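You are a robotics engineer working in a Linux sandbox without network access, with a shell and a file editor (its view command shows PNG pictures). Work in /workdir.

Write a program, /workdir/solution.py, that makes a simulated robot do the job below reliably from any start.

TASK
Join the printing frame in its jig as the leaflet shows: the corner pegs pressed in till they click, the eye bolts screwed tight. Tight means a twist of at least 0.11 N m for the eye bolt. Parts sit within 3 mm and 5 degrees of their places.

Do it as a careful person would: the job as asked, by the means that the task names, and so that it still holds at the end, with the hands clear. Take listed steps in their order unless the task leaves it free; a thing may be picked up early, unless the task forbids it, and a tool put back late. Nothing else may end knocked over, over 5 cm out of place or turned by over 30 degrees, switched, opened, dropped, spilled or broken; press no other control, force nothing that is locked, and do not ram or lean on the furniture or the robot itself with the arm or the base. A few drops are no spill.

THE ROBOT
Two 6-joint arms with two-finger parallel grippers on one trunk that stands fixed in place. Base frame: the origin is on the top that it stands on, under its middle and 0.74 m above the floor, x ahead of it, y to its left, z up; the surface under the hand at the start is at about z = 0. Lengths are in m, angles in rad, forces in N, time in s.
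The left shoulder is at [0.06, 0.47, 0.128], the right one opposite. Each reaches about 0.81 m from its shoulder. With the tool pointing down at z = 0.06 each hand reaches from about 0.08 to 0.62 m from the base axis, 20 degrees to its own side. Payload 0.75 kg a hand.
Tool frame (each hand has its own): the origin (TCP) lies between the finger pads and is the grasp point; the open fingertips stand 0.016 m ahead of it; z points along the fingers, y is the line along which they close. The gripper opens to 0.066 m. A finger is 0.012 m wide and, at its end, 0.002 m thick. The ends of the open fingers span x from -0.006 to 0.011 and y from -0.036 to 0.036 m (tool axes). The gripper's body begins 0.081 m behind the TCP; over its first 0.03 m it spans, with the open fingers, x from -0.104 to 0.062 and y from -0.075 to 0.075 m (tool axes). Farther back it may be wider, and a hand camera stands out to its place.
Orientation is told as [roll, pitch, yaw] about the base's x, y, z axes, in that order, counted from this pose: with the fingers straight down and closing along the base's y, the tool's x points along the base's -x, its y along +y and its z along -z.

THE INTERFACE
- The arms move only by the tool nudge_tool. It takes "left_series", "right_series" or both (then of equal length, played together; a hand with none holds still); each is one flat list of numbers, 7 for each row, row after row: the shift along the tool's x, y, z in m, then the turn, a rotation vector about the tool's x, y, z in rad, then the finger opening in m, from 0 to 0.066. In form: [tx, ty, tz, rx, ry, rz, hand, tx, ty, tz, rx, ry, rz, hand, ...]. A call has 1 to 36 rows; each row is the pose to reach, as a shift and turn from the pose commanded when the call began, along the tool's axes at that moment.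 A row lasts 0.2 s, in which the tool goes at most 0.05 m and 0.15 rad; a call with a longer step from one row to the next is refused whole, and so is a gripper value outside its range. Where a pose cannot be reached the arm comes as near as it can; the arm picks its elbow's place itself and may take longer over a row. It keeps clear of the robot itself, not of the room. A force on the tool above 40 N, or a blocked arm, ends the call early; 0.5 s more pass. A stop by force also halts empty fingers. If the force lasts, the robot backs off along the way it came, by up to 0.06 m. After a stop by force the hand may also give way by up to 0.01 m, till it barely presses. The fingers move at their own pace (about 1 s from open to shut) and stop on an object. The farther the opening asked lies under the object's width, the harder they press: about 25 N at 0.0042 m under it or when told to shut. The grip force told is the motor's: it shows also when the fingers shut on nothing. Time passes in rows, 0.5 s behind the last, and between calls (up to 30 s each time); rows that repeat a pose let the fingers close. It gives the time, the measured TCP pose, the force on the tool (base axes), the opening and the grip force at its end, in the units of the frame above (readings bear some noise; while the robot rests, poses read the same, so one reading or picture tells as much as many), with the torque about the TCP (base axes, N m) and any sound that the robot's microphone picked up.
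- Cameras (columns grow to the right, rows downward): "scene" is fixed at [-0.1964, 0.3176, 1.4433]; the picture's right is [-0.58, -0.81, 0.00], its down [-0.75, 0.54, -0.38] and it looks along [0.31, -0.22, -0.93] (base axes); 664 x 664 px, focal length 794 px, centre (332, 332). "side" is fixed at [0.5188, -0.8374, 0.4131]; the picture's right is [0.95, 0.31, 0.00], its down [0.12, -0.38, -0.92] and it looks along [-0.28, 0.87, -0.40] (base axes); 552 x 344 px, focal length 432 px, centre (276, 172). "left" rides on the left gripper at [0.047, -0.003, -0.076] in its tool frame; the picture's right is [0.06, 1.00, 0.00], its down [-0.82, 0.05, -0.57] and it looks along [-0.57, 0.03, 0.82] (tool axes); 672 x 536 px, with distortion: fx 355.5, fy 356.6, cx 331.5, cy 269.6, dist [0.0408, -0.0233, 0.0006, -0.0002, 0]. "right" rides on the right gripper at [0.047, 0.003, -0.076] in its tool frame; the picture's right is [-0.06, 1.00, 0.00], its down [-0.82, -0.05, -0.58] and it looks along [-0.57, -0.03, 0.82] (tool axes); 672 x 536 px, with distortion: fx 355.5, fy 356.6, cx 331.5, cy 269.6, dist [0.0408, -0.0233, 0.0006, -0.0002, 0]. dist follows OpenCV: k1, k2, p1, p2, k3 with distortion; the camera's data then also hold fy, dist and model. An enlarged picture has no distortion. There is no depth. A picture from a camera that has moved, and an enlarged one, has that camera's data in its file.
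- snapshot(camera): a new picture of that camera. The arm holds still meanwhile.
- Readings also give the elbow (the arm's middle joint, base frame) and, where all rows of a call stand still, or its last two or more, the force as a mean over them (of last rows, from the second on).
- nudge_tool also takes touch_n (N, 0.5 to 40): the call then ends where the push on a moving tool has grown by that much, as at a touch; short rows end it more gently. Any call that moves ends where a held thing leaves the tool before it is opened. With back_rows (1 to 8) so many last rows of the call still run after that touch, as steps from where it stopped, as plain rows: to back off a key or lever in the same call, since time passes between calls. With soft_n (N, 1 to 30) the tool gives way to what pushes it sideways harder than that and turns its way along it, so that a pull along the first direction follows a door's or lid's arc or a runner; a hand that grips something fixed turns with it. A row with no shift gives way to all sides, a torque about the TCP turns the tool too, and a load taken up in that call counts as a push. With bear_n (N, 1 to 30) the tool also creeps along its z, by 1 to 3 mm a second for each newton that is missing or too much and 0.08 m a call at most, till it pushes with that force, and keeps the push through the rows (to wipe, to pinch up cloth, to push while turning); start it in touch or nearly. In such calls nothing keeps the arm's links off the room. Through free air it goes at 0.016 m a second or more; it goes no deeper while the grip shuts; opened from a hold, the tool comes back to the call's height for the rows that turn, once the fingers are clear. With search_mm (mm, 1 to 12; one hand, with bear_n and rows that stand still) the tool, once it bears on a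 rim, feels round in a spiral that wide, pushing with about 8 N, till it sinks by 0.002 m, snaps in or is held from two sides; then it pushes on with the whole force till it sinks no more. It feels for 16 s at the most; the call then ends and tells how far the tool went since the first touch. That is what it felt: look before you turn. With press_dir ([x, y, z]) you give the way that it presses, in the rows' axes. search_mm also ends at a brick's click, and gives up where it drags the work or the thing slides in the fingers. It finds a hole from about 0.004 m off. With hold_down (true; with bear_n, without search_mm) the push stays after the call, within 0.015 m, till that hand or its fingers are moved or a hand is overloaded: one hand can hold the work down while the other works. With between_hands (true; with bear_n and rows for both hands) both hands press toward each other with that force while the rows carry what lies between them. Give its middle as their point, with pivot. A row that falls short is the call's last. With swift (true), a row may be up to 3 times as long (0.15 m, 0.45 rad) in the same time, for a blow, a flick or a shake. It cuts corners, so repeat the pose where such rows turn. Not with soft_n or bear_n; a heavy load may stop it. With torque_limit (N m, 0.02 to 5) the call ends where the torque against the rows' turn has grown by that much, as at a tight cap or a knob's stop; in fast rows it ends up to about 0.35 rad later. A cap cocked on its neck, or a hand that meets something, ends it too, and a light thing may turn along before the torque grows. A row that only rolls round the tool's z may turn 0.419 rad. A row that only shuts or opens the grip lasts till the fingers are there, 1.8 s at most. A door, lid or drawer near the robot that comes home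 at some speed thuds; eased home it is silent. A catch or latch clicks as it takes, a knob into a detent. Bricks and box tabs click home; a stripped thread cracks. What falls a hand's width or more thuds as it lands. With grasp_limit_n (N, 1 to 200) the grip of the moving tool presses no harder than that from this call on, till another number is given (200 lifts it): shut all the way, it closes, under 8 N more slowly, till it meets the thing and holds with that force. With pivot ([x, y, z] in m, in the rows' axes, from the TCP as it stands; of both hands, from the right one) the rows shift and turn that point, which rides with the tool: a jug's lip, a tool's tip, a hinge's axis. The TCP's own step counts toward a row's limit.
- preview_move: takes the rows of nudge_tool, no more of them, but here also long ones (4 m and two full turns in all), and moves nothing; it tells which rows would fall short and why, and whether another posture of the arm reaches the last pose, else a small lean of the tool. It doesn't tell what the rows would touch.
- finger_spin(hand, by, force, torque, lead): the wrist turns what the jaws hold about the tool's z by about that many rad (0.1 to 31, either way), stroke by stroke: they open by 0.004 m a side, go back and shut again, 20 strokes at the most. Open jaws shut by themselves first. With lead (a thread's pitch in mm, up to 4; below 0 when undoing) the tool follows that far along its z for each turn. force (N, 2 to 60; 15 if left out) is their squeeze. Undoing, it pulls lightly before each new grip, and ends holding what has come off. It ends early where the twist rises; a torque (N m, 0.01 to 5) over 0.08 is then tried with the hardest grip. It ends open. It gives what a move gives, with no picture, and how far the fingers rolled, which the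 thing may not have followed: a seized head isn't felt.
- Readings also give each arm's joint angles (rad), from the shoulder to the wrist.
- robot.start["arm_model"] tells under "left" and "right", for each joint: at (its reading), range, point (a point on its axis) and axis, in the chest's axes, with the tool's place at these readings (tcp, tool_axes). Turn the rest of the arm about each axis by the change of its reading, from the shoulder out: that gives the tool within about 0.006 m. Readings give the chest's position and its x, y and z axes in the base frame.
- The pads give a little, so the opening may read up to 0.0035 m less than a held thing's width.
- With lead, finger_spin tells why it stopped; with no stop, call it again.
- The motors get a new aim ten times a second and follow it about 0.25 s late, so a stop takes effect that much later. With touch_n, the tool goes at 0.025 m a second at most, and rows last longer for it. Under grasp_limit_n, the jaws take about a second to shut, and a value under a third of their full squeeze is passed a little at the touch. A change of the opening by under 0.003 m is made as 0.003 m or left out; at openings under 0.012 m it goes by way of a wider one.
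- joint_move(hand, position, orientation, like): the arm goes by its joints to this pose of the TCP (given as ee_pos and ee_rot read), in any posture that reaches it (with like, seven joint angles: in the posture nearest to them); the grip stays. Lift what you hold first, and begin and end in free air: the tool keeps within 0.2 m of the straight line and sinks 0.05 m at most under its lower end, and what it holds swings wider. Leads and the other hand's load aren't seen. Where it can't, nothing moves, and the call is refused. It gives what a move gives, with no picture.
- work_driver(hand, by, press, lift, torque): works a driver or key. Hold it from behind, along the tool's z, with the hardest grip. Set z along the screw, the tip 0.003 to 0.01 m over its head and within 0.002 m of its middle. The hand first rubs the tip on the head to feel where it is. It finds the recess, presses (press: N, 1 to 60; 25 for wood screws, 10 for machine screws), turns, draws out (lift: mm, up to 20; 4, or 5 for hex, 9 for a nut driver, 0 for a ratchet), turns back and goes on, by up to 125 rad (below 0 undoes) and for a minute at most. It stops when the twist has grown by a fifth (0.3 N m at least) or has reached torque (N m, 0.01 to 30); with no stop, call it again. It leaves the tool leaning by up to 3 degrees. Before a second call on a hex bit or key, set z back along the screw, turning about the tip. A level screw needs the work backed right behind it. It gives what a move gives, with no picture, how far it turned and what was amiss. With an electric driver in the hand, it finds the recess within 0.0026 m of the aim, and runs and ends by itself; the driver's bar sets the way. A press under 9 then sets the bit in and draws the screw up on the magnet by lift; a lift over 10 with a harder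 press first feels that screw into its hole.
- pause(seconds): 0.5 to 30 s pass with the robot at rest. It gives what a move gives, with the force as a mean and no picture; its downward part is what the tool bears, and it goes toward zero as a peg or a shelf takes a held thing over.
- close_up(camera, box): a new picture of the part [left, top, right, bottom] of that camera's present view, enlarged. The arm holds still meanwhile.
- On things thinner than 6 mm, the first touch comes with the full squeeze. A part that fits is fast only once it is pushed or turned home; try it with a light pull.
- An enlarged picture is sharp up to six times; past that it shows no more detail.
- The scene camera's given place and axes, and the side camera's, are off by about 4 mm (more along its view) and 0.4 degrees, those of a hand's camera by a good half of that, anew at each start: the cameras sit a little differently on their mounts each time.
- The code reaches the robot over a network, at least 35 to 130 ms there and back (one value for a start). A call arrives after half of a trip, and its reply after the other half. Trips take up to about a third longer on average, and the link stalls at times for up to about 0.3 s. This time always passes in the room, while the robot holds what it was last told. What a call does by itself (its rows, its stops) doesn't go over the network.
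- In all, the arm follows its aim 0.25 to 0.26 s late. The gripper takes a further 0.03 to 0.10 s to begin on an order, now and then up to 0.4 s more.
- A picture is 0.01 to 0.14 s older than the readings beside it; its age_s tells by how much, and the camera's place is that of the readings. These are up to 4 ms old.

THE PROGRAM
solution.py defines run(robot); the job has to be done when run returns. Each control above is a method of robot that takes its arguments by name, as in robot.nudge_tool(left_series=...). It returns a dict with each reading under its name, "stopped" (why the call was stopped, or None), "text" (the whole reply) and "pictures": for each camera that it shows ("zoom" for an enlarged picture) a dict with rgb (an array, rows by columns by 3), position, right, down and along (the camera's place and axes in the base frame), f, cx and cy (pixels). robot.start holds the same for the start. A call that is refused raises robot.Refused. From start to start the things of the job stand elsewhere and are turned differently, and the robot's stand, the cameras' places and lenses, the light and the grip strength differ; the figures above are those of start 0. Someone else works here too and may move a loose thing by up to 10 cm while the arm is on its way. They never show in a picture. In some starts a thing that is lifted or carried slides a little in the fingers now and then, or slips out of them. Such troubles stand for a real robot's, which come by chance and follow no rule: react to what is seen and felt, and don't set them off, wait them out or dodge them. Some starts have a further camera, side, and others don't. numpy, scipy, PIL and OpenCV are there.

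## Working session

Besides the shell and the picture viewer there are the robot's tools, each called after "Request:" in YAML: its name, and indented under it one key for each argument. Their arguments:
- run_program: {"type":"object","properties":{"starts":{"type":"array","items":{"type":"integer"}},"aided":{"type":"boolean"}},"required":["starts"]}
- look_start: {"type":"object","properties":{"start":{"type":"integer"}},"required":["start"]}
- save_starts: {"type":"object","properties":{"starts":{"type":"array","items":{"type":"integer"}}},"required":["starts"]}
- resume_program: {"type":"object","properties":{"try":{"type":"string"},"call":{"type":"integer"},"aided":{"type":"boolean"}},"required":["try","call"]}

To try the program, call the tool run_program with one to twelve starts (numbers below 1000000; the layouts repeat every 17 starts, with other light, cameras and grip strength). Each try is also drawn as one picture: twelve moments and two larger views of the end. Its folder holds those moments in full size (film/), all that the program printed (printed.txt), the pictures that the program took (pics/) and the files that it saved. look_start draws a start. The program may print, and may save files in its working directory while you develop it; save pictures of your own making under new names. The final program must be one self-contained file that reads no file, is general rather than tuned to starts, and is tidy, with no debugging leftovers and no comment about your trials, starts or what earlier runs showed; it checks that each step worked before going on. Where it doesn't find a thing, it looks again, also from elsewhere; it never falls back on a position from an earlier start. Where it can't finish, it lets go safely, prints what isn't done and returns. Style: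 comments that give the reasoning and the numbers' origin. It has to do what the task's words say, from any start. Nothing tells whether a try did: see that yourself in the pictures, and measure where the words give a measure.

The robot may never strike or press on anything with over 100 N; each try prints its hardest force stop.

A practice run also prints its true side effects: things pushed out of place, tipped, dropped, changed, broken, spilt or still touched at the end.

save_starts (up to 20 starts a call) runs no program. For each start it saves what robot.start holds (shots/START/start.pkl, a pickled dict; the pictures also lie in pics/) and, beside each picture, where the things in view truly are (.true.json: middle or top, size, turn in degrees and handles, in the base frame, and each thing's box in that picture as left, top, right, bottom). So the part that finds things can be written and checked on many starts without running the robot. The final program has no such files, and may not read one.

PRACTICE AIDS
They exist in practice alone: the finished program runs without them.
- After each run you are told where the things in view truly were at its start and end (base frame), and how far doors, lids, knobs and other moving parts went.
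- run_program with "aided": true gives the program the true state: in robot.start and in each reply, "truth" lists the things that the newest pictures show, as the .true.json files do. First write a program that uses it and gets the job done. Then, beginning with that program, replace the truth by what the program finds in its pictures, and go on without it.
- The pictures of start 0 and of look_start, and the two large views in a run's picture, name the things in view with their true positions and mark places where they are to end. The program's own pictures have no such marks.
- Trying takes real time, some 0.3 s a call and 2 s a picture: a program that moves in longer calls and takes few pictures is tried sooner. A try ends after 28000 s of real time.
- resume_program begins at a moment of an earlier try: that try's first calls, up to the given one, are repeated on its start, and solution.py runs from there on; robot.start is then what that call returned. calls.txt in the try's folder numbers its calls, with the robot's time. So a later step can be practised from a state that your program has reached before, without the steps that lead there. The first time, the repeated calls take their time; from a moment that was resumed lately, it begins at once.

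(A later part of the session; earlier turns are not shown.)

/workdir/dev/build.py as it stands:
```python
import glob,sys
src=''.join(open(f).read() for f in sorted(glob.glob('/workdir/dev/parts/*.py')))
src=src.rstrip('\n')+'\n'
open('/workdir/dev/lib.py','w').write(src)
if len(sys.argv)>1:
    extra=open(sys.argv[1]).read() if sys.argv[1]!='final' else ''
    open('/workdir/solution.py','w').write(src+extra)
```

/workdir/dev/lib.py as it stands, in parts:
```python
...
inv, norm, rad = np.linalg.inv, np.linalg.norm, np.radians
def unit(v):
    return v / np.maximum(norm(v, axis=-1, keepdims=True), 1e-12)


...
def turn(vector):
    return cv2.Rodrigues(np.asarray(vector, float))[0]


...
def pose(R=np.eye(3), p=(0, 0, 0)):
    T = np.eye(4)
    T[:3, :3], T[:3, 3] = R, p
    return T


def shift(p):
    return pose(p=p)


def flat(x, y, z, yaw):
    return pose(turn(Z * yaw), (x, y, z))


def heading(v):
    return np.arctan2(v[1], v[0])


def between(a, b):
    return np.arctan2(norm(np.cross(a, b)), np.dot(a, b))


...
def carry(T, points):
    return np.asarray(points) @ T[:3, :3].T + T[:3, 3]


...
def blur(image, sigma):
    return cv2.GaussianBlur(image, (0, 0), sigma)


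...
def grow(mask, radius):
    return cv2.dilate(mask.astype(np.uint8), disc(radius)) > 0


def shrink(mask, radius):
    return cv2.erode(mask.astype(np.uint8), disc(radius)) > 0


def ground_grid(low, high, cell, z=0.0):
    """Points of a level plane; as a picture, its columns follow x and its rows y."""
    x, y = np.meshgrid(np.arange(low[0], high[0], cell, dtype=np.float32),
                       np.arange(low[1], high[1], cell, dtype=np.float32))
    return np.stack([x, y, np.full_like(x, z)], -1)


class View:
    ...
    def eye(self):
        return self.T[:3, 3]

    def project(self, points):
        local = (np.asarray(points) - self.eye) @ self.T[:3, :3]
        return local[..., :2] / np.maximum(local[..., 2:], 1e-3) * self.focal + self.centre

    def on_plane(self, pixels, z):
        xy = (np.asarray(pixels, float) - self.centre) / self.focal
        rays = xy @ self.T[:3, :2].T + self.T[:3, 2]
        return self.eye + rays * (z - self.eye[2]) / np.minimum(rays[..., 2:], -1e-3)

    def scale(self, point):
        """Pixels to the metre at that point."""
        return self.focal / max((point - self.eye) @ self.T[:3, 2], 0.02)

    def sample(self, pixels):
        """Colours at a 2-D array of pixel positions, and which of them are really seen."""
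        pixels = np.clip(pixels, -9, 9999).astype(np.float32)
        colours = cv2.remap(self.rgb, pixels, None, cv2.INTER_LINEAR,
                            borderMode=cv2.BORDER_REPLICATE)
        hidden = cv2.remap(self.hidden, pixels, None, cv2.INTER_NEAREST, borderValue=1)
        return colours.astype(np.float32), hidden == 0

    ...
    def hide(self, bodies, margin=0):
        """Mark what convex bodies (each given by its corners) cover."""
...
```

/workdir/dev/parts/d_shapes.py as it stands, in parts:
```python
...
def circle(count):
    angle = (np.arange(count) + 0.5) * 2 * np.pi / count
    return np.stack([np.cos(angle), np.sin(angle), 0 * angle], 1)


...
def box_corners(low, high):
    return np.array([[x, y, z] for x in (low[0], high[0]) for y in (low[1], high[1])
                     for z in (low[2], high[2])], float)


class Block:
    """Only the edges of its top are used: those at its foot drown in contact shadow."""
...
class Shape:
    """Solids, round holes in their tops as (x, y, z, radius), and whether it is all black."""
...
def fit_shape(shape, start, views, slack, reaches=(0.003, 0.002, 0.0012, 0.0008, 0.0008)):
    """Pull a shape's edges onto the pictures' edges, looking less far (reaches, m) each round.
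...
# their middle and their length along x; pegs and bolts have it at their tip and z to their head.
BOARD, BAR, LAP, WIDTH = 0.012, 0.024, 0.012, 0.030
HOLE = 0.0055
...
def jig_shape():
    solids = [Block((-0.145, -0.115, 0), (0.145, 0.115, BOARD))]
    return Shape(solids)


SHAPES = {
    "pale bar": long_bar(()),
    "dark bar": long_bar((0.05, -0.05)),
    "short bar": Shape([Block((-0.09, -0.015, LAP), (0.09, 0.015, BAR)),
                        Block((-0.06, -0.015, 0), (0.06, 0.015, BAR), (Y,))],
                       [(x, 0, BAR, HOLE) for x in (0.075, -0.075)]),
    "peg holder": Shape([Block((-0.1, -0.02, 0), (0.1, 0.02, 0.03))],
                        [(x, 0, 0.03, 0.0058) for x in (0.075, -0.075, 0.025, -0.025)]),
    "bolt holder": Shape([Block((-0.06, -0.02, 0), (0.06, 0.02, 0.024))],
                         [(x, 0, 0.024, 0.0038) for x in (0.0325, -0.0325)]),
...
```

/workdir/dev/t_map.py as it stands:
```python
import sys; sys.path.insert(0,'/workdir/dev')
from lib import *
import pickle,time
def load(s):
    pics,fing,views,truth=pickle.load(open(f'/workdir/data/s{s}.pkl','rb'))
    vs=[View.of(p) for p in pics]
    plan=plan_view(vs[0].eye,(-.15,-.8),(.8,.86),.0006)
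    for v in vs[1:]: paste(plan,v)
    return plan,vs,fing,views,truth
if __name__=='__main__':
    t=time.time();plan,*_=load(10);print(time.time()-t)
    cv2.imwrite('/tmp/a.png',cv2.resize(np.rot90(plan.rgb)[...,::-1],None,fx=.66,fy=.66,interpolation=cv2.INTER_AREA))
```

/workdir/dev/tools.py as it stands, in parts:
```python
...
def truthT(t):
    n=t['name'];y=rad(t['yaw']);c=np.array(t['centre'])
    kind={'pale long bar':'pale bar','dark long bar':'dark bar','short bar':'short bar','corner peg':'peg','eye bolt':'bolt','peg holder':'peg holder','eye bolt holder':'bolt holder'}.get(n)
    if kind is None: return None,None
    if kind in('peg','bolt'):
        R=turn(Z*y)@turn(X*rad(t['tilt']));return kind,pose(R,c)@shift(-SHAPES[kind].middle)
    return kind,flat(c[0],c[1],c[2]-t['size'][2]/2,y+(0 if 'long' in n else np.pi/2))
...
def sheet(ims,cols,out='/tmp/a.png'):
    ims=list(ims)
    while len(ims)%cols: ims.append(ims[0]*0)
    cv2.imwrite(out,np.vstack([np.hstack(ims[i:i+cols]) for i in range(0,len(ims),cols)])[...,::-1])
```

View /tmp/a.png

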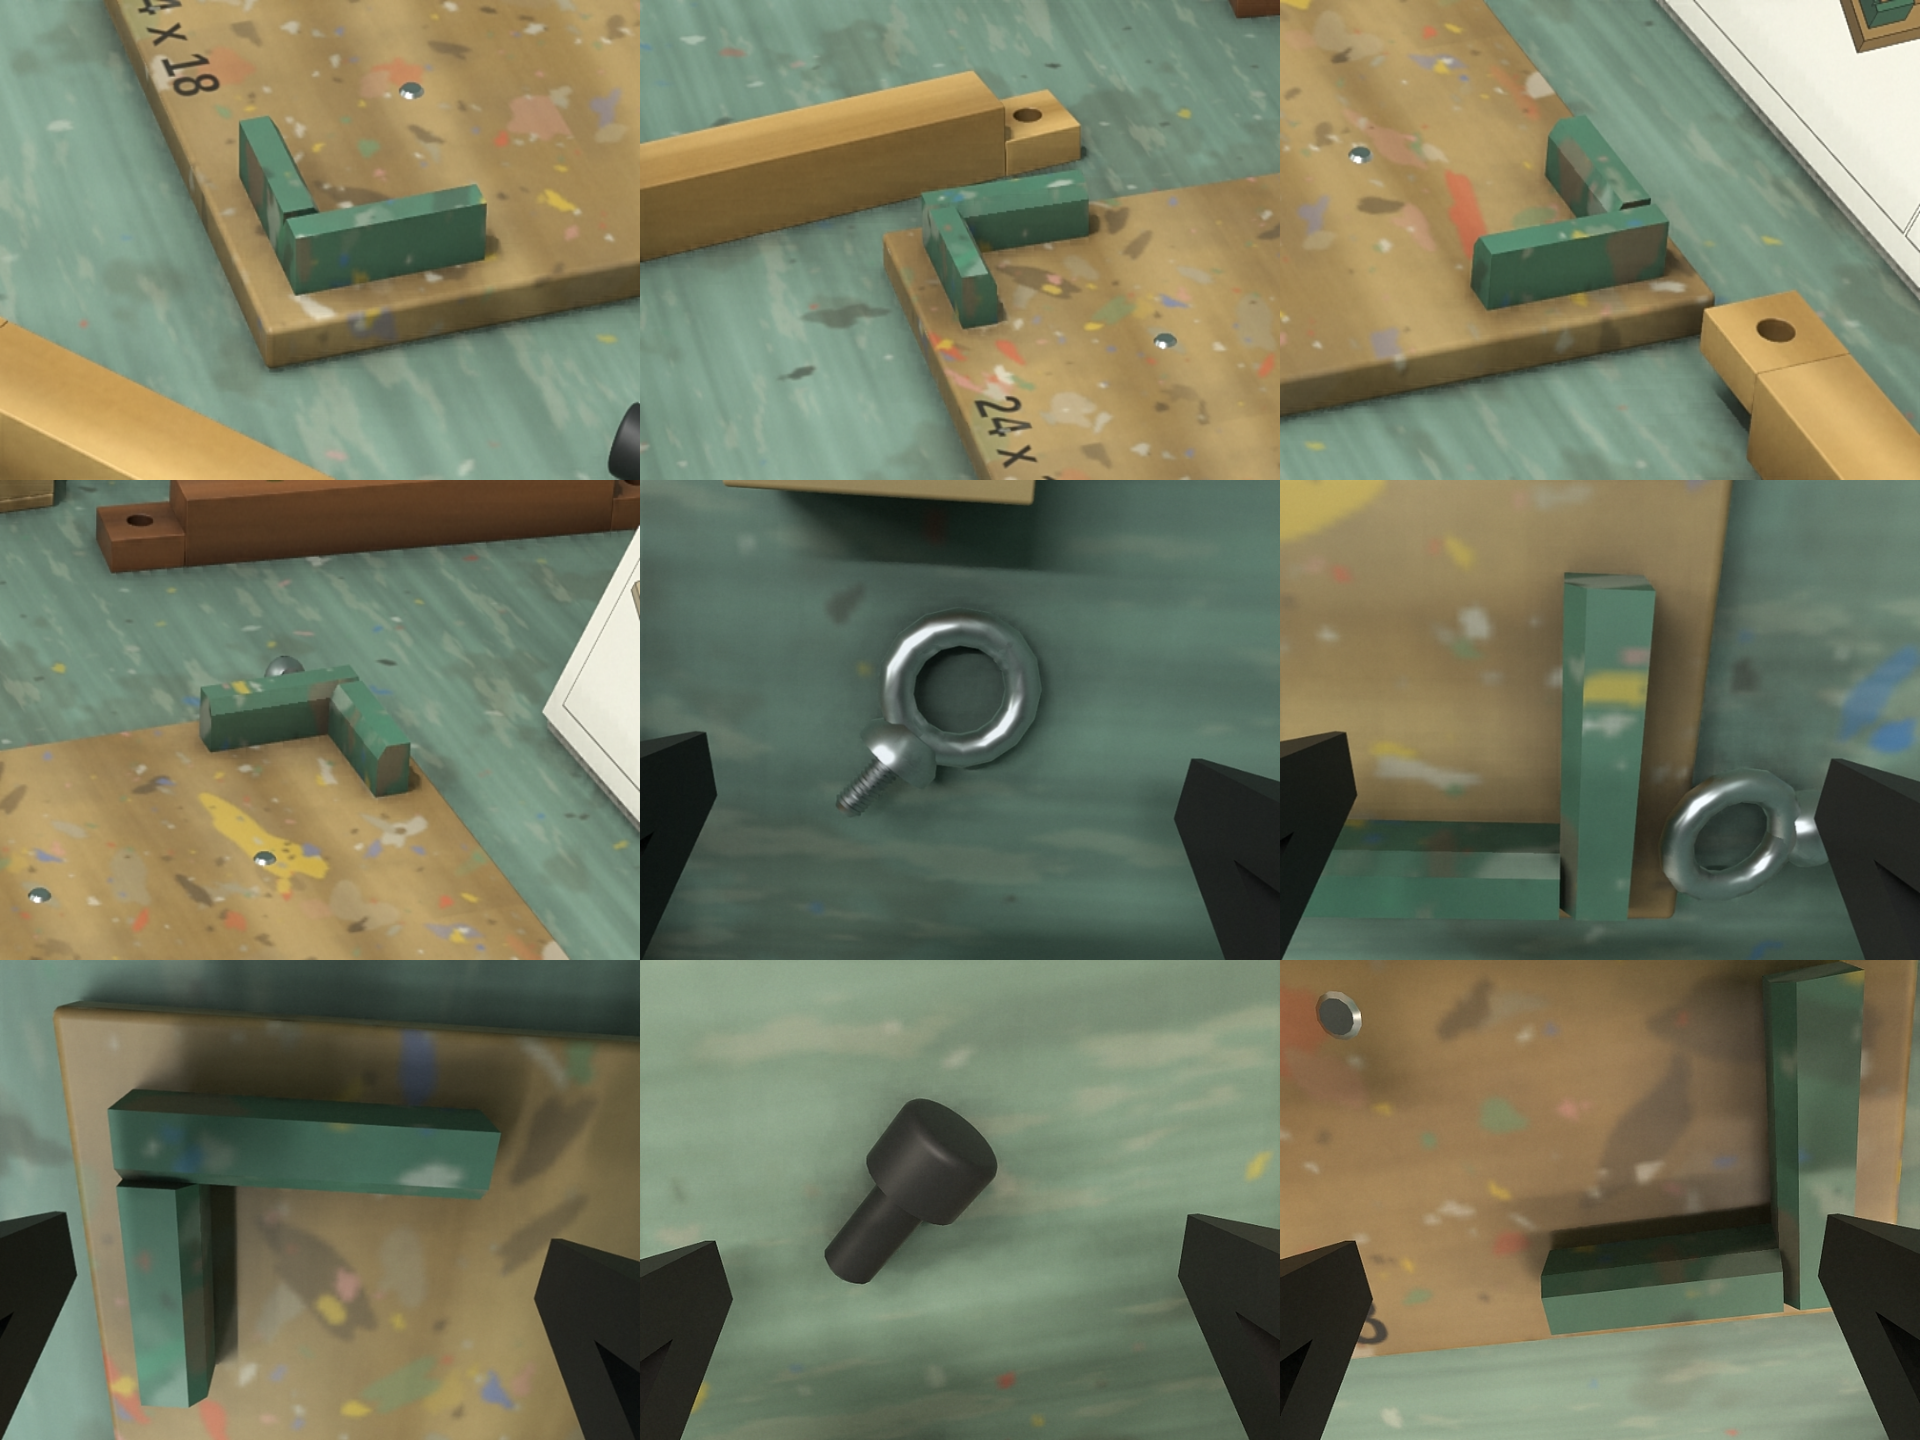

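```bash
cd /workdir; python3 - <<'E'
s=open('dev/parts/d_shapes.py').read()
s=s.replace('''    solids = [Block((-0.145, -0.115, 0), (0.145, 0.115, BOARD))]
    return Shape(solids)
''','''    solids = [Block((-0.145, -0.115, 0), (0.145, 0.115, BOARD))]
    for corner in box_corners((-1, -1, 1), (1, 1, 1))[::2]:
        x, y = corner[0] * X, corner[1] * Y
        solids += [Block(corner * (0.121, 0.045, BOARD), corner * (0.133, 0.103, STOP), (x, y, -y)),
                   Block(corner * (0.075, 0.091, BOARD), corner * (0.121, 0.103, STOP), (-x, y))]
    return Shape(solids)
''').replace("BOARD, BAR, LAP, WIDTH = 0.012, 0.024, 0.012, 0.030","BOARD, STOP, BAR, LAP, WIDTH = 0.012, 0.028, 0.024, 0.012, 0.030")
open('dev/parts/d_shapes.py','w').write(s)
E
cat > dev/parts/e_find.py <<'E'

# ---------------------------------------------------------------- finding things in a plan view

LEVEL = np.array([0.003, 0.003, 1e-5, 1e-5, 1e-5, 0.03])  # slack of a thing that lies flat
SMALL = ("peg", "bolt")
# Lying on a level top, a peg rests on its head's rim and its tip, so its head is raised by 11
# degrees; a bolt rests on its collar and its eye, which dips by 10 degrees.
LYING = {"peg": rad(11), "bolt": rad(-10)}


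class Thing:
    def __init__(self, kind, T):
        self.kind, self.T, self.shape = kind, T, SHAPES[kind]
        self.place = None  # where in the frame it has been put, if it has

    @property
    def middle(self):
        return carry(self.T, self.shape.middle)

    def distance(self, points):
        return self.shape.distance(carry(inv(self.T), points))

    def bodies(self):
        return [carry(self.T, solid.corners) for solid in self.shape.solids]


class Tones:
    """A plan view's pixels sorted by colour against the green bench, which takes out the cast.

    In natural logarithms, wood is at least 0.6 warmer (red over blue) than the bench, grey and
    black things are 0.25 redder (red over green), and shadows keep the bench's hue.
    """

    def __init__(self, plan):
        self.plan, self.cell = plan, plan.eye[2] / plan.focal
        seen = plan.hidden == 0
        r, g, b = np.moveaxis(np.log(blur(plan.rgb.astype(np.float32), 1.2) + 6), -1, 0)
        light, red, warm = (r + g + b) / 3, r - g, r - b
        sparse = [a[::5, ::5][seen[::5, ::5]] for a in (light, red, warm)]
        bench = sparse[1] < np.percentile(sparse[1], 8) + 0.12
        self.light, self.red, self.warm = (a - np.median(s[bench])
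                                           for a, s in zip((light, red, warm), sparse))
        self.wood = seen & (self.warm > 0.45) & (self.red > 0.3)
        self.bench = seen & (self.red < 0.17)
        self.black = seen & (self.light < -0.3) & (self.red > 0.12) & (self.warm < 0.42)
        self.white = seen & (self.light > 0.15) & (self.red > 0.15) & (self.warm < 0.45)

    def pixels(self, length):
        return max(1, int(round(length / self.cell)))

    def blobs(self, mask, least, most):
        """Middles and masks' labels of the blobs whose area (m^2) is in that range."""
        _, labels, stats, middles = cv2.connectedComponentsWithStats(mask.astype(np.uint8))
        area = stats[:, cv2.CC_STAT_AREA] * self.cell ** 2
        keep = [i for i in np.argsort(-area) if i and least < area[i] < most]
        return middles[keep], keep, labels


def find_jig(tones):
    """Match a stencil of the board, with its green stops and a bare rim, to the wood."""
    cell, plan, shape = 0.003, tones.plan, SHAPES["jig"]
    grid = ground_grid((-0.05, -0.6), (0.75, 0.6), cell, BOARD)
    wood = cv2.remap(tones.wood.astype(np.float32), plan.project(grid).astype(np.float32), None, 1)
    spots = ground_grid((-0.2, -0.2), (0.2, 0.2), cell, BOARD)
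    best = (0, None)
    for yaw in rad(np.arange(-180, 0, 3)):  # this half turn keeps the jig's y away from the robot
        local = spots @ turn(Z * yaw)
        board = shape.solids[0].distance(local - 0.001 * Z)
        stencil = (board < 0) - 2.0 * ((board > 0) & (board < 0.009))
        stencil[shape.distance(local + 0.008 * Z) < 0] = -2
        score = cv2.matchTemplate(wood, stencil.astype(np.float32), cv2.TM_CCORR)
        _, value, _, (u, v) = cv2.minMaxLoc(score / (stencil > 0).sum())
        if value > best[0]:
            best = (value, flat(*(grid[v, u] - spots[0, 0]), yaw))
    if best[0] > 0.5:
        T, met, _ = fit_shape(shape, best[1], [plan], LEVEL * 2, (0.006, 0.004, 0.002, 0.0012, 0.001))
        if met > 0.35:
            return Thing("jig", T)


def find_leaflet(tones):
    """The two ends of the leaflet's lower edge, which stands on the bench."""
    _, keep, labels = tones.blobs(grow(tones.white, tones.pixels(0.003)), 0.02, 0.4)
    for label in keep:
        hull = cv2.convexHull(cv2.findNonZero((labels == label).astype(np.uint8)))
        corners = tones.plan.on_plane(cv2.approxPolyDP(hull, tones.pixels(0.008), True)[:, 0], 0)
        sides = [(a, b) for a, b in zip(corners, np.roll(corners, 1, 0))
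                 if 0.2 < norm(a - b) < 0.5 and abs(unit(a - b)[1]) > 0.9]
        if sides and corners[:, 0].min() > 0.3:  # the pale floor lies nearer than that
            return sorted(min(sides, key=lambda side: side[0][0] + side[1][0]), key=lambda p: p[1])


def find_holes(tones):
    """Pixels of round dark spots with wood all round them."""
    size = tones.pixels(0.016)
    closed = cv2.morphologyEx(tones.light, cv2.MORPH_CLOSE, np.ones((size, size), np.uint8))
    holes = []
    for depth in (0.9, 0.6, 0.35):
        dark = (closed - tones.light > depth) & grow(tones.wood, tones.pixels(0.006))
        dark = grow(shrink(dark, tones.pixels(0.0018)), tones.pixels(0.0018))
        for spot in tones.blobs(dark, 18e-6, 170e-6)[0]:
            rim = spot + circle(16)[:, :2] * tones.pixels(0.009)
            wood = ndimage.map_coordinates(tones.wood, rim.T[::-1], order=0).mean()
            if wood > 0.7 and all(norm(spot - other) > size for other in holes):
                holes.append(spot)
    return holes


def find_wood(tones, floor):
    """Bars and holders: two holes at the right distance suggest one, its edges must confirm it."""
    plan, holes, found = tones.plan, find_holes(tones), []
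    for kind in ("peg holder", "dark bar", "pale bar", "short bar", "bolt holder"):
        shape = SHAPES[kind]
        half, height = shape.holes[0, [0, 2]]
        top = np.outer(np.linspace(-0.8, 0.8, 30), X * half) + Z * shape.corners[:, 2].max()
        top = np.vstack([top + 0.01 * Y, top - 0.01 * Y])
        for pair in ((a, b) for i, a in enumerate(holes) for b in holes[:i]):
            a, b = plan.on_plane(pair, height)
            z = floor((a + b) / 2)
            a, b = plan.on_plane(pair, height + z)
            if abs(norm(a - b) - 2 * half) > 0.005:
                continue
            T = flat(*((a + b) / 2)[:2], z, heading(a - b))
            at = plan.project(carry(T, top)).T[::-1]
            if (ndimage.map_coordinates(tones.wood, at, order=0).mean() < 0.85
                    or any(t.distance(carry(T, top)).min() < 0.002 for t in found)):
                continue
            # Against the bench, pale wood is about 0.5 redder and the dark bar 0.85.
            if (np.median(ndimage.map_coordinates(tones.red, at, order=0)) > 0.68) != (kind == "dark bar"):
                continue
            marks = plan.project(carry(T, shape.holes[:, :3]))
            if kind == "peg holder" and norm(marks[:, None] - holes, axis=2).min(1).max() > tones.pixels(0.004):
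                continue
            T, met, _ = fit_shape(shape, T, [plan], LEVEL)
            if met > 0.5:
                found.append(Thing(kind, T))
    return found


def edge_field(rgb, hidden):
    """Edge directions as complex numbers of the doubled angle, faint and strong ones alike."""
    logs = np.log(blur(rgb.astype(np.float32), 0.9) + 15)
    slope = cv2.Sobel(logs, -1, 1, 0) + 1j * cv2.Sobel(logs, -1, 0, 1)
    field = (slope ** 2).sum(-1) * ~grow(hidden, 2)
    return field / (np.abs(field) + 0.15)


def lying(kind, middle, yaw, rise, roll=0.0):
    """Pose of a peg or bolt whose head points toward yaw and is raised by rise."""
    R = turn(Z * yaw) @ turn(-Y * rise) @ np.array([Y, Z, X]).T @ turn(Z * roll)
    return pose(R, middle) @ shift(-SHAPES[kind].middle)


def best_poses(shape, view, poses, reach, count):
    """Slide each of the poses across the view by up to reach; gives those that suit it best."""
    middle = carry(poses[0], shape.middle)
    cell = 0.0006
    half = int((shape.radius + reach) / cell * 1.3)
    zoom = view.scale(middle) * cell
    window = view.project(middle) + ground_grid((-half, -half), (half, half), 1)[..., :2] * zoom
    colours, seen = view.sample(window)
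    field = edge_field(colours, ~seen)
    field = blur(field.real, 1.2) + 1j * blur(field.imag, 1.2)
    steps = np.arange(-int(reach / cell / 2), int(reach / cell / 2) + 1) * 2
    slides = np.stack(np.meshgrid(steps, steps), -1).reshape(-1, 2)
    ranked = []
    for T in poses:
        edges = shape.edges(carry(inv(T), view.eye))
        pixels = view.project(carry(T, edges[:, :3]))
        along = unit(view.project(carry(T, edges[:, :3] + 1e-4 * edges[:, 3:6])) - pixels)
        at = np.clip(((pixels - window[0, 0]) / zoom).round().astype(int) + slides[:, None],
                     0, 2 * half - 1)
        score = -(field[at[..., 1], at[..., 0]] @ (along @ (1, -1j)) ** 2).real / len(edges)
        move = view.T[:3, :2] @ slides[score.argmax()] * cell
        ranked.append((score.max(), shift(move) @ T))
    return [T for _, T in sorted(ranked, key=lambda entry: -entry[0])[:count]]


def small_spots(tones, kind):
    """Pixels where a peg may be (thick black spots: its head) or a bolt (a ring of edges)."""
    if kind == "peg":
        solid = shrink(grow(tones.black, tones.pixels(0.001)), tones.pixels(0.001))
        score = cv2.distanceTransform(solid.astype(np.uint8), cv2.DIST_L2, 5) * tones.cell
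        score, least = blur(score, 1.5) * ~grow(score > 0.012, tones.pixels(0.012)), 0.004
    else:
        field = edge_field(tones.plan.rgb, tones.plan.hidden)
        n = tones.pixels(0.018)
        spot = ground_grid((-n, -n), (n + 1, n + 1), 1) @ (1, 1j, 0) * tones.cell
        band = (abs(spot) > 0.0085) & (abs(spot) < 0.017)
        ring = band * np.exp(2j * np.angle(spot)) / band.sum()
        score, least = sum(cv2.filter2D(part(field), -1, part(ring)) for part in (np.real, np.imag)), 0.25
    peaks = (score > least) & (score >= ndimage.maximum_filter(score, tones.pixels(0.022)))
    return tones.blobs(peaks, 0, 1)[0]


def find_small(tones, kind, floor):
    """Pegs or bolts on their sides, also such as lean on something."""
    plan, shape, found = tones.plan, SHAPES[kind], []
    slack = np.array([0.003, 0.003, 0.001, 0.1, 0.1, 0.2])
    for spot in small_spots(tones, kind):
        head = plan.on_plane(spot, floor(plan.on_plane(spot, 0.014)) + 0.008)
        best = (0, None)
        for leans in ([(0, 0)], [(rise, roll) for rise in (-0.55, -0.25, 0.3)
                                 for roll in ((0,) if kind == "peg" else (-0.4, 0, 0.4))]):
            poses = [lying(kind, head - 0.009 * turn(Z * yaw)[:, 0], yaw, LYING[kind] + rise, roll)
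                     for yaw in rad(np.arange(0, 360, 12)) for rise, roll in leans]
            for T in best_poses(shape, plan, poses, 0.005, 3):
                T, met, sighted = fit_shape(shape, T, [plan], slack)
                best = max(best, (met * min(1, sighted / 0.8), T), key=lambda entry: entry[0])
            if not 0.4 < best[0] < 0.8:
                break
        found.append(best)
    things = []
    for met, T in sorted(found, key=lambda entry: -entry[0]):
        if met > 0.5 and all(norm(carry(T, shape.middle) - t.middle) > 0.013 for t in things):
            things.append(Thing(kind, T))
            things[-1].met = met
    return things

E
python3 dev/build.py; cat > dev/t_find.py <<'E'
from tools import *
res={}
ims=[]
for s in (map(int,sys.argv[1:]) if sys.argv[1:] else range(15)):
    plan,vs,fing,views,truth=load(s);t0=time.time()
    for y in (.47,-.47): plan.hide([np.vstack([circle(8)*.112+(.06,y,z) for z in(0,.02)]),np.vstack([circle(8)*.07+(.06,y,z) for z in(0,.15)])])
    plan.hide([box_corners((-.5,-1,0),(-.06,1,0))])
    tones=Tones(plan);jig=find_jig(tones);lf=find_leaflet(tones)
    floor=lambda p: BOARD*(jig.shape.solids[0].distance(carry(inv(jig.T),[p[0],p[1],.005]))<0)
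    t1=time.time();wood=find_wood(tones,floor);t2=time.time()
    a,b=lf;back=np.cross(unit(b-a),Z)
    plan.hide([np.array([a,b,a+back*.193+Z*.265,b+back*.193+Z*.265])]);tones=Tones(plan)
    small=find_small(tones,'peg',floor)+find_small(tones,'bolt',floor);t3=time.time()
    th=wood+small;tr=[Thing(*truthT(t)) for t in truth if truthT(t)[0]]
    pairs=[(t,min([u for u in tr if u.kind==t.kind],key=lambda u:norm(u.middle-t.middle))) for t in th]
    d=np.array([t.middle-u.middle for t,u in pairs]);off=np.median(d,0)
    print(s,'jig',(jig.T[:3,3]-off).round(3)[:2],np.degrees(heading(jig.T[:3,0])).round(1),'leaf',round(norm(a-b),3),len(wood),[t.kind[0]+'%.2f'%t.met for t in small],'off',(off*1e3).round(),'worst',(norm((d-off),axis=1).max()*1e3).round(1),'ang',[round(np.degrees(between(t.T[:3,2],u.T[:3,2]))) for t,u in pairs if t.kind in SMALL],'%.1f %.1f %.1f'%(t1-t0,t2-t1,t3-t2))
    res[s]=(jig.T,lf,[(t.kind,t.T) for t in th])
pickle.dump(res,open('/workdir/data/found.pkl','wb'))
E
cd dev; python3 t_find.py
```

```text
0 jig [0.286 0.1  ] -90.3 leaf 0.422 6 ['p0.80', 'p0.52', 'p0.51', 'b0.62', 'b0.57', 'b0.54'] off [-15.  -1.  -0.] worst 247.0 ang [123, 54, 28, 20, 32, 47] 1.1 0.2 4.4
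1 jig [ 0.334 -0.001] -89.9 leaf 0.427 6 ['p0.58', 'b0.66', 'b0.51'] off [-6. -1.  0.] worst 101.2 ang [124, 14, 15] 1.1 0.2 2.6
2 jig [ 0.286 -0.05 ] -90.3 leaf 0.426 3 ['p0.67', 'p0.52', 'b0.58'] off [-4.  1.  0.] worst 455.0 ang [129, 70, 7] 0.9 0.2 2.2
3 jig [0.334 0.   ] -89.8 leaf 0.425 6 ['p0.96', 'p0.95', 'b0.69'] off [-1.  3. -0.] worst 79.2 ang [127, 127, 21] 0.9 0.2 2.9
4 jig [ 0.335 -0.1  ] -89.9 leaf 0.425 5 ['b0.61', 'b0.58'] off [ 5. -2.  0.] worst 345.9 ang [16, 42] 1.0 0.2 2.2
5 jig [0.335 0.1  ] -90.0 leaf 0.425 6 ['p0.98', 'p0.74', 'b0.68', 'b0.67'] off [1. 5. 0.] worst 100.6 ang [49, 87, 18, 5] 0.9 0.2 3.8
6 jig [ 0.334 -0.001] -90.1 leaf 0.425 5 ['p0.95', 'b0.67', 'b0.60'] off [10. -1.  0.] worst 482.2 ang [127, 11, 36] 1.0 0.2 3.7
7 jig [ 0.336 -0.   ] -90.3 leaf 0.425 6 ['p0.85', 'p0.53', 'b0.71', 'b0.68'] off [-7.  6. -0.] worst 522.5 ang [126, 64, 9, 3] 1.0 0.2 3.9
8 jig [ 0.334 -0.   ] -90.1 leaf 0.422 6 ['p0.93', 'p0.90', 'p0.79', 'p0.61', 'b0.65', 'b0.64'] off [-3. -3. -0.] worst 82.0 ang [85, 126, 126, 80, 14, 18] 1.0 0.2 3.8
9 jig [ 0.285 -0.05 ] -89.8 leaf 0.426 6 ['b0.64', 'b0.57'] off [-7.  6. -0.] worst 217.1 ang [16, 16] 1.0 0.2 2.9
10 jig [ 0.286 -0.003] -90.2 leaf 0.428 6 ['p0.89', 'b0.60', 'b0.54'] off [ 1. 12.  0.] worst 151.5 ang [88, 15, 152] 1.0 0.2 3.3
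11 jig [0.336 0.1  ] -89.7 leaf 0.425 6 ['p0.92', 'p0.88', 'p0.51', 'p0.50', 'b0.61', 'b0.58'] off [ -1. -12.  -0.] worst 251.7 ang [88, 88, 98, 93, 2, 2] 1.0 0.2 2.6
12 jig [0.285 0.05 ] -90.1 leaf 0.425 6 ['p0.93', 'p0.71', 'b0.65', 'b0.64'] off [3. 2. 0.] worst 93.1 ang [88, 126, 10, 5] 1.0 0.2 3.4
13 jig [0.285 0.05 ] -90.3 leaf 0.425 6 ['p0.91', 'b0.68', 'b0.57'] off [-1.  3. -0.] worst 172.2 ang [49, 14, 34] 0.9 0.2 2.8
14 jig [0.335 0.1  ] -90.2 leaf 0.425 6 ['p0.51', 'b0.59', 'b0.57', 'b0.52'] off [ 4. -9.  0.] worst 469.4 ang [106, 14, 6, 32] 0.9 0.2 3.0
```

```bash
cd /workdir/dev; cat > /tmp/o.py <<'E'
import sys; sys.path.insert(0,'/workdir/dev')
from tools import *
res=pickle.load(open('/workdir/data/found.pkl','rb'))
ims=[]
for s in (2,4,6,3):
    plan,vs,fing,views,truth=load(s);tn=Tones(plan)
    m=np.zeros_like(plan.rgb);m[tn.bench]=(0,90,0);m[tn.wood]=(200,120,0);m[tn.black]=(255,0,255);m[tn.white]=255
    for h in find_holes(tn): cv2.circle(m,tuple(h.astype(int)),14,(0,255,255),3)
    for k,T in res[s][2]:
        if k in SMALL: cv2.circle(m,tuple(plan.project(Thing(k,T).middle).astype(int)),40,(255,0,0),3)
    ims.append(cv2.resize(np.rot90(m),None,fx=.33,fy=.33,interpolation=cv2.INTER_AREA))
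    print([ (k,Thing(k,T).middle.round(3),T[:3,2].round(2)) for k,T in res[s][2] if k=='peg'])
sheet(ims,2)
E
python3 /tmp/o.py
```

```text
[('peg', array([ 0.324, -0.287,  0.008]), array([-0.31,  0.95,  0.03])), ('peg', array([-0.035, -0.007,  0.008]), array([-0.98,  0.15, -0.11]))]
[]
[('peg', array([ 0.297, -0.433,  0.008]), array([ 0.94, -0.3 ,  0.17]))]
[('peg', array([ 0.298, -0.179,  0.008]), array([0.5 , 0.85, 0.15])), ('peg', array([ 0.38 , -0.176,  0.008]), array([ 0.97, -0.18,  0.16]))]
```

View /tmp/a.png

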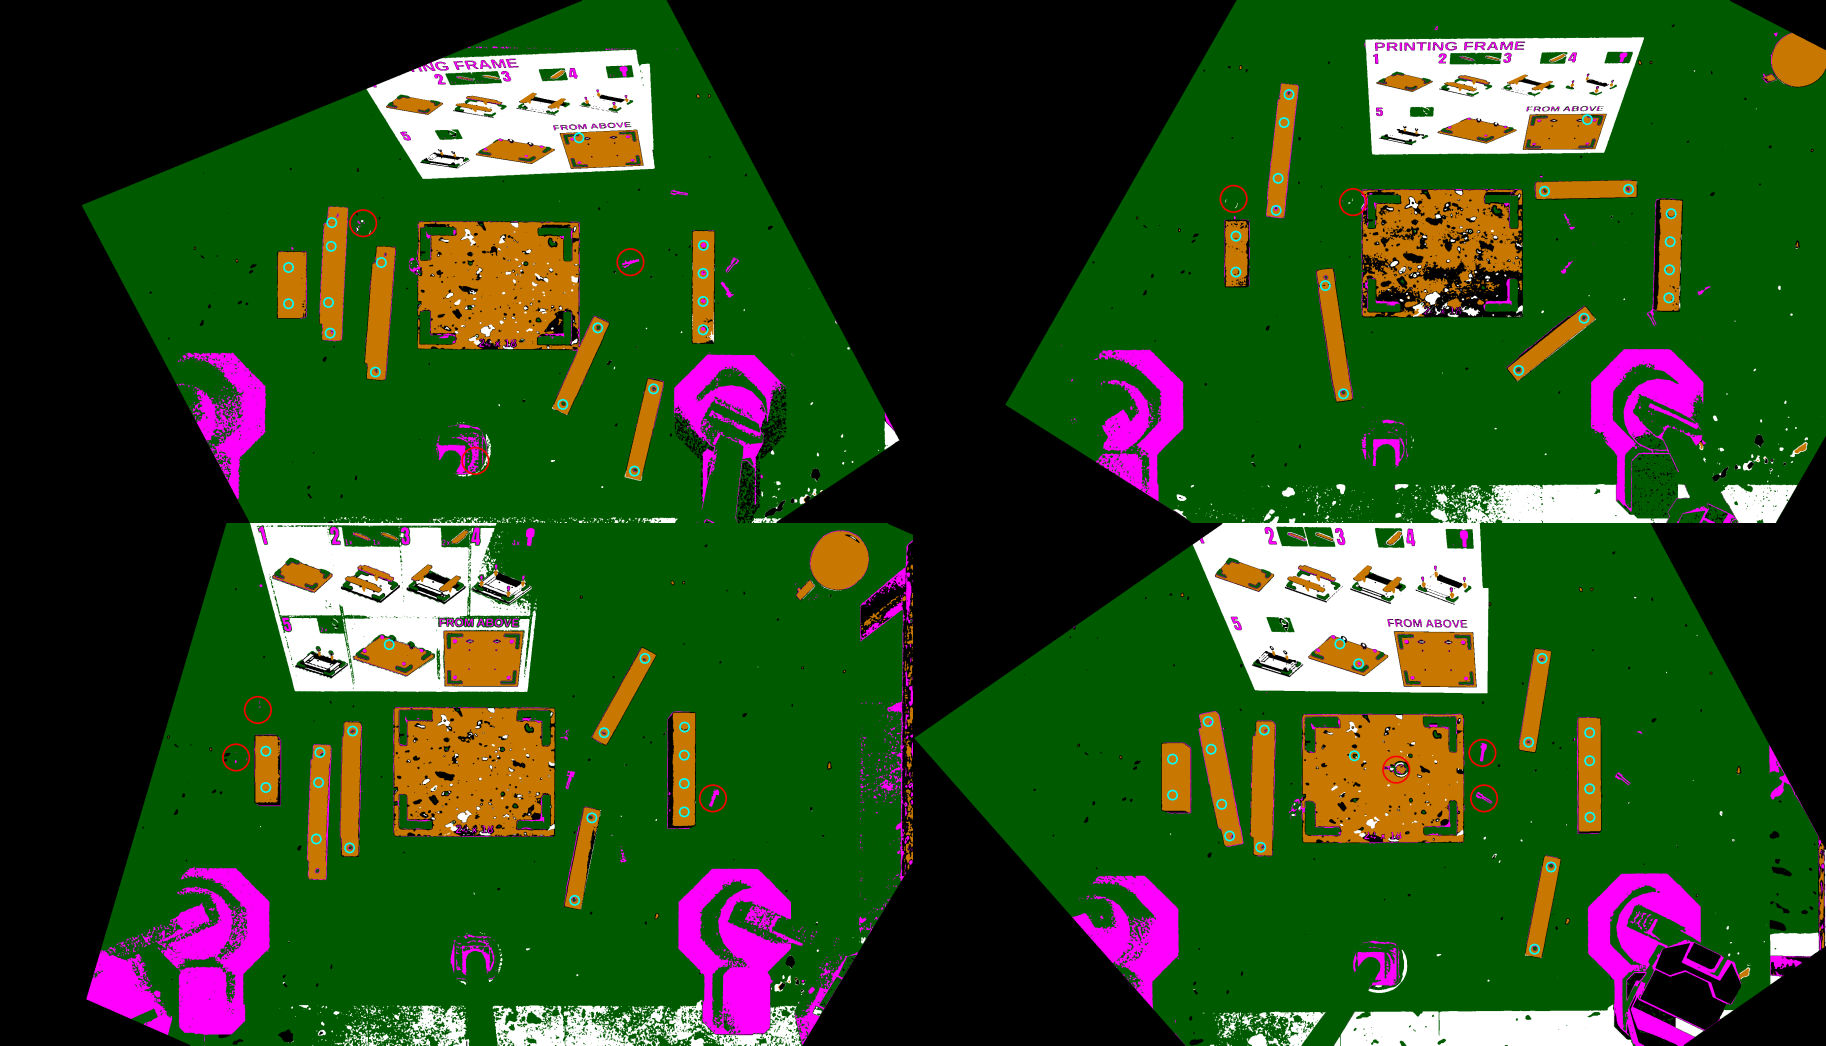

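```bash
cd /workdir/dev; cat > /tmp/o.py <<'E'
import sys; sys.path.insert(0,'/workdir/dev')
from tools import *
res=pickle.load(open('/workdir/data/found.pkl','rb'))
np.set_printoptions(precision=2,suppress=True,linewidth=220)
for s in range(15):
    plan,vs,fing,views,truth=load(s);tn=Tones(plan)
    tr=[Thing(*truthT(t)) for t in truth if truthT(t)[0]]
    h=[Thing(k,T) for k,T in res[s][2] if k=='peg holder'][0];off=h.middle-[t for t in tr if t.kind=='peg holder'][0].middle
    def at(P):
        u=plan.project(P).T[::-1];return np.array([ndimage.map_coordinates(a,u,order=0) for a in(tn.light,tn.red,tn.warm)])
    pg=np.array([at(t.middle+off+np.vstack([circle(12)*r for r in(.001,.003)])).mean(1) for t in tr if t.kind=='peg'])
    top=lambda t:np.median(at(carry(t.T,np.outer(np.linspace(-.05,.05,20),X)+(0,.009,.024))+off),1)
    pw=np.array([top(t) for t in tr if t.kind in('pale bar','short bar','peg holder','bolt holder')]);dk=[top(t) for t in tr if t.kind=='dark bar'][0]
    g=ground_grid((.1,-.35),(.45,.3),.004).reshape(-1,3);b=at(g);b=b[:,(b[2]<.25)&(b[1]<.12)]
    sh=b[:,b[0]<-.45]
    print(s,'peg L',pg[:,0].max().round(2),'r',pg[:,1].min().round(2),'w',pg[:,2].max().round(2),'pale r',pw[:,1].min().round(2),pw[:,1].max().round(2),'w',pw[:,2].min().round(2),'r/w',(pw[:,1]/pw[:,2]).max().round(2),'dark',dk,(dk[1]/dk[2]).round(2),'bench r',np.percentile(b[1],[5,95]),'shadow r',np.percentile(sh[1],[25,50]))
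E
python3 /tmp/o.py
```

```text
0 peg L -0.54 r 0.12 w 0.06 pale r 0.35 0.42 w 0.62 r/w 0.56 dark [-0.56  0.54  0.79] 0.68 bench r [-0.03  0.06] shadow r [-0.    0.03]
1 peg L -0.54 r 0.08 w 0.05 pale r 0.34 0.41 w 0.61 r/w 0.58 dark [-0.48  0.51  0.73] 0.7 bench r [-0.02  0.06] shadow r [-0.    0.02]
2 peg L -0.6 r 0.13 w 0.05 pale r 0.32 0.42 w 0.52 r/w 0.61 dark [-0.53  0.52  0.75] 0.69 bench r [-0.03  0.06] shadow r [-0.04 -0.01]
3 peg L -0.45 r 0.1 w 0.04 pale r 0.35 0.44 w 0.62 r/w 0.58 dark [-0.52  0.54  0.81] 0.67 bench r [-0.02  0.06] shadow r [0.03 0.05]
4 peg L -0.35 r 0.1 w 0.05 pale r 0.31 0.36 w 0.54 r/w 0.6 dark [-0.57  0.5   0.71] 0.69 bench r [-0.03  0.06] shadow r [-0.04  0.  ]
5 peg L -0.45 r 0.1 w 0.05 pale r 0.33 0.42 w 0.58 r/w 0.57 dark [-0.52  0.51  0.73] 0.7 bench r [-0.03  0.06] shadow r [-0.02  0.03]
6 peg L -0.54 r 0.11 w 0.04 pale r 0.32 0.39 w 0.59 r/w 0.56 dark [-0.45  0.51  0.72] 0.71 bench r [-0.02  0.06] shadow r [0.02 0.05]
7 peg L -0.59 r 0.13 w 0.05 pale r 0.33 0.41 w 0.6 r/w 0.56 dark [-0.43  0.54  0.77] 0.69 bench r [-0.02  0.06] shadow r [0.   0.02]
8 peg L -0.47 r 0.14 w 0.14 pale r 0.32 0.41 w 0.61 r/w 0.54 dark [-0.56  0.54  0.78] 0.69 bench r [-0.02  0.06] shadow r [-0.02  0.  ]
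9 peg L -0.48 r 0.09 w 0.04 pale r 0.35 0.43 w 0.62 r/w 0.58 dark [-0.54  0.55  0.81] 0.67 bench r [-0.02  0.06] shadow r [0.01 0.03]
10 peg L -0.47 r 0.14 w 0.05 pale r 0.34 0.42 w 0.56 r/w 0.6 dark [-0.47  0.52  0.75] 0.7 bench r [-0.02  0.06] shadow r [-0.02  0.02]
11 peg L -0.69 r 0.1 w 0.05 pale r 0.35 0.44 w 0.62 r/w 0.58 dark [-0.55  0.55  0.82] 0.66 bench r [-0.02  0.06] shadow r [-0.02  0.02]
12 peg L -0.44 r 0.14 w 0.05 pale r 0.34 0.43 w 0.62 r/w 0.57 dark [-0.5   0.52  0.75] 0.69 bench r [-0.02  0.06] shadow r [0.   0.03]
13 peg L -0.47 r 0.11 w 0.05 pale r 0.35 0.43 w 0.61 r/w 0.57 dark [-0.55  0.54  0.81] 0.67 bench r [-0.02  0.06] shadow r [0.02 0.06]
14 peg L -0.49 r 0.12 w 0.04 pale r 0.32 0.38 w 0.58 r/w 0.57 dark [-0.55  0.51  0.74] 0.7 bench r [-0.02  0.06] shadow r [-0.    0.03]
```

```bash
cd /workdir; cat > dev/ed.py <<'E'
import glob,re
def rep(old,new,count=1):
    hits=[f for f in glob.glob('/workdir/dev/parts/*.py') if old in open(f).read()]
    assert len(hits)==1,(hits,old[:80])
    s=open(hits[0]).read();assert count==0 or s.count(old)==count,(s.count(old),old[:80])
    open(hits[0],'w').write(s.replace(old,new))
def redef(name,new,cls=None):
    """replace a def/class (top level, or a method of cls) by new text"""
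    for f in glob.glob('/workdir/dev/parts/*.py'):
        s=open(f).read();start=0
        if cls:
            m=re.search(r'^class %s\b'%cls,s,re.M)
            if not m: continue
            start=m.start()
        ind='    ' if cls else ''
        m=re.compile(r'^(%s@\w+\n)?%s(def|class) %s\b'%(ind,ind,name),re.M).search(s,start)
        if not m: continue
        e=re.compile(r'\n+(?=^ {0,%d}[^ \n])|\n*\Z'%len(ind),re.M).search(s,m.end())
        new=new.strip('\n')
        open(f,'w').write(s[:m.start()]+new+s[e.start():] if new else s[:m.start()]+s[e.end():]);return
    raise KeyError(name)
E
cd dev; python3 - <<'E'
from ed import *
rep('''    In natural logarithms, wood is at least 0.6 warmer (red over blue) than the bench, grey and
    black things are 0.25 redder (red over green), and shadows keep the bench's hue.''','''    In natural logarithms, wood is 0.5 to 0.8 warmer (red over blue) and 0.3 to 0.55 redder (red
    over green) than the bench; grey things are 0.1 to 0.2 redder; shadows keep the bench's hue.''')
rep('''        self.wood = seen & (self.warm > 0.45) & (self.red > 0.3)
        self.bench = seen & (self.red < 0.17)
        self.black = seen & (self.light < -0.3) & (self.red > 0.12) & (self.warm < 0.42)
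        self.white = seen & (self.light > 0.15) & (self.red > 0.15) & (self.warm < 0.45)
''','''        around = cv2.blur(self.light * seen, (self.pixels(0.06),) * 2)
        self.wood = seen & (self.warm > 0.33) & (self.red > 0.17)
        self.black = seen & (self.light < around - 0.12) & (self.red > 0.04) & (self.warm < 0.3)
        self.white = seen & (self.light > 0.1) & (self.red > 0.1) & (self.warm < 0.33)
''')
redef('find_holes','''
def find_holes(tones):
    """Pixels where the picture gets lighter outward all round a hole's rim, with wood beyond."""
    slope = cv2.Sobel(tones.light, -1, 1, 0) + 1j * cv2.Sobel(tones.light, -1, 0, 1)
    score = tones.rings(slope / (np.abs(slope) + 0.3), 0.003, 0.006, 1)
    score *= tones.rings(tones.wood.astype(np.complex64), 0.008, 0.011, 0) > 0.6
    return tones.peaks(score, 0.3, 0.016)
''')
rep('''        return middles[keep], keep, labels
''','''        return middles[keep], keep, labels

    def rings(self, field, inner, outer, order):
        """How well a field of directions (times order) points outward in a ring round each pixel."""
        n = self.pixels(outer) + 1
        spot = ground_grid((-n, -n), (n + 1, n + 1), 1) @ (1, 1j, 0) * self.cell
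        band = (abs(spot) > inner) & (abs(spot) < outer)
        ring = band * np.exp(1j * order * np.angle(spot)) / band.sum()
        return sum(cv2.filter2D(part(field), -1, part(ring)) for part in (np.real, np.imag))

    def peaks(self, score, least, apart):
        highest = cv2.dilate(score, np.ones((self.pixels(apart),) * 2, np.uint8))
        return self.blobs((score > least) & (score >= highest), 0, 1)[0]
''')
redef('small_spots','''
def small_spots(tones, kind):
    """Pixels where a bolt may be (a ring of edges: its eye) or a peg (a thick black spot: its head)."""
    if kind == "bolt":
        field = edge_field(tones.plan.rgb, tones.plan.hidden)
        return tones.peaks(tones.rings(field, 0.0085, 0.017, 2), 0.2, 0.03)
    solid = shrink(grow(tones.black, tones.pixels(0.0015)), tones.pixels(0.0015))
    thick = cv2.distanceTransform(solid.astype(np.uint8), cv2.DIST_L2, 5) * tones.cell
    dark = cv2.blur(tones.light, (tones.pixels(0.04),) * 2) - blur(tones.light, tones.pixels(0.004))
    return tones.peaks(blur(thick, 1.5) * (dark > 0.12), 0.0048, 0.03)
''')
s=open('parts/e_find.py').read()
i=s.index('            # Against the bench, pale');j=s.index('            T, met, _ = fit_shape(shape, T, [plan], LEVEL)')
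s=s[:i]+'''            # The further holes tell the dark bar from the pale one, the holder from a short bar.
            inside, beside = (ndimage.map_coordinates(
                tones.light, plan.project(carry(T, shape.holes[:, :3] + step)).T[::-1], order=0)
                for step in (0, 0.01 * X))
            if (beside - inside)[2:].min(initial=1) < 0.25:
                continue
'''+s[j:]
open('parts/e_find.py','w').write(s)
E
sed -i "s/    plan.hide(\[box_corners((-.5,-1,0),(-.06,1,0))\])/    plan.hide([box_corners((-.5,-1,0),(-.06,1,0)),box_corners((-.05,-.05,0),(.05,.05,.1))])/; s/,'ang',.* if t.kind in SMALL\]/,[len(small_spots(tones,k)) for k in SMALL]/" t_find.py; python3 build.py; python3 t_find.py
```

```text
0 jig [0.287 0.1  ] -90.3 leaf 0.423 6 ['p0.97', 'p0.92', 'p0.87', 'p0.80', 'p0.66', 'p0.53', 'p0.51', 'b0.62', 'b0.57', 'b0.54'] off [-16.  -1.  -0.] worst 467.5 [33, 17] 1.0 2.2 6.6
1 jig [0.334 0.001] -89.9 leaf 0.427 6 ['p0.90', 'p0.89', 'p0.88', 'p0.82', 'p0.52', 'p0.52', 'b0.66', 'b0.51', 'b0.51'] off [-6. -2.  0.] worst 345.1 [11, 21] 1.0 1.8 4.4
2 jig [ 0.286 -0.05 ] -90.3 leaf 0.426 6 ['p0.89', 'p0.84', 'p0.81', 'p0.59', 'b0.58'] off [-4.  1. -0.] worst 5.6 [10, 13] 1.0 1.6 3.2
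3 jig [0.334 0.   ] -89.8 leaf 0.427 6 ['p0.96', 'p0.95', 'p0.92', 'p0.51', 'b0.69'] off [-1.  3. -0.] worst 380.3 [12, 20] 1.0 2.1 4.2
4 jig [ 0.335 -0.099] -89.9 leaf 0.425 6 ['p0.84', 'p0.70', 'p0.69', 'b0.61', 'b0.58'] off [ 5. -2. -0.] worst 3.1 [6, 19] 1.1 1.5 3.8
5 jig [0.335 0.1  ] -90.0 leaf 0.426 6 ['p0.98', 'p0.92', 'p0.86', 'p0.72', 'p0.52', 'b0.68', 'b0.67'] off [1. 5. 0.] worst 120.0 [16, 21] 1.1 2.5 6.4
6 jig [0.334 0.   ] -90.1 leaf 0.427 7 ['p0.99', 'p0.96', 'p0.95', 'p0.92', 'p0.56', 'b0.67', 'b0.60'] off [10. -2. -0.] worst 482.3 [24, 20] 1.0 1.8 6.7
7 jig [ 0.336 -0.   ] -90.3 leaf 0.424 6 ['p0.98', 'p0.96', 'p0.85', 'p0.82', 'b0.71', 'b0.68'] off [-7.  6. -0.] worst 4.5 [10, 18] 1.1 1.6 5.4
8 jig [0.336 0.001] -90.2 leaf 0.423 6 ['p0.93', 'p0.90', 'p0.79', 'p0.65', 'p0.61', 'p0.52', 'b0.65', 'b0.64', 'b0.55', 'b0.52'] off [-4. -4. -0.] worst 795.4 [13, 17] 1.1 2.1 6.4
9 jig [ 0.285 -0.05 ] -89.8 leaf 0.426 6 ['p0.94', 'p0.92', 'p0.91', 'p0.89', 'b0.64', 'b0.57'] off [-7.  6. -0.] worst 2.5 [11, 21] 1.1 2.1 4.4
10 jig [0.286 0.001] -90.2 leaf 0.43 6 ['p0.89', 'p0.84', 'p0.79', 'p0.77', 'b0.60', 'b0.54'] off [1. 8. 0.] worst 18.3 [12, 20] 1.1 1.7 4.8
11 jig [0.334 0.1  ] -89.7 leaf 0.425 6 ['p0.93', 'p0.92', 'p0.90', 'p0.88', 'b0.61', 'b0.58'] off [  1. -12.  -0.] worst 4.7 [8, 22] 1.0 2.0 4.1
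12 jig [0.285 0.05 ] -90.1 leaf 0.426 6 ['p0.93', 'p0.93', 'p0.71', 'b0.65', 'b0.64', 'b0.51'] off [3. 2. 0.] worst 418.5 [22, 21] 1.0 2.6 4.9
13 jig [0.286 0.05 ] -90.3 leaf 0.426 6 ['p0.91', 'p0.90', 'p0.87', 'p0.87', 'b0.68', 'b0.57', 'b0.53'] off [-2.  3. -0.] worst 42.8 [19, 22] 1.0 1.7 5.0
14 jig [0.335 0.1  ] -90.2 leaf 0.426 6 ['p0.97', 'p0.93', 'p0.91', 'p0.85', 'p0.53', 'b0.59', 'b0.57', 'b0.52'] off [ 4. -9. -0.] worst 546.2 [20, 23] 1.0 2.1 4.3
```

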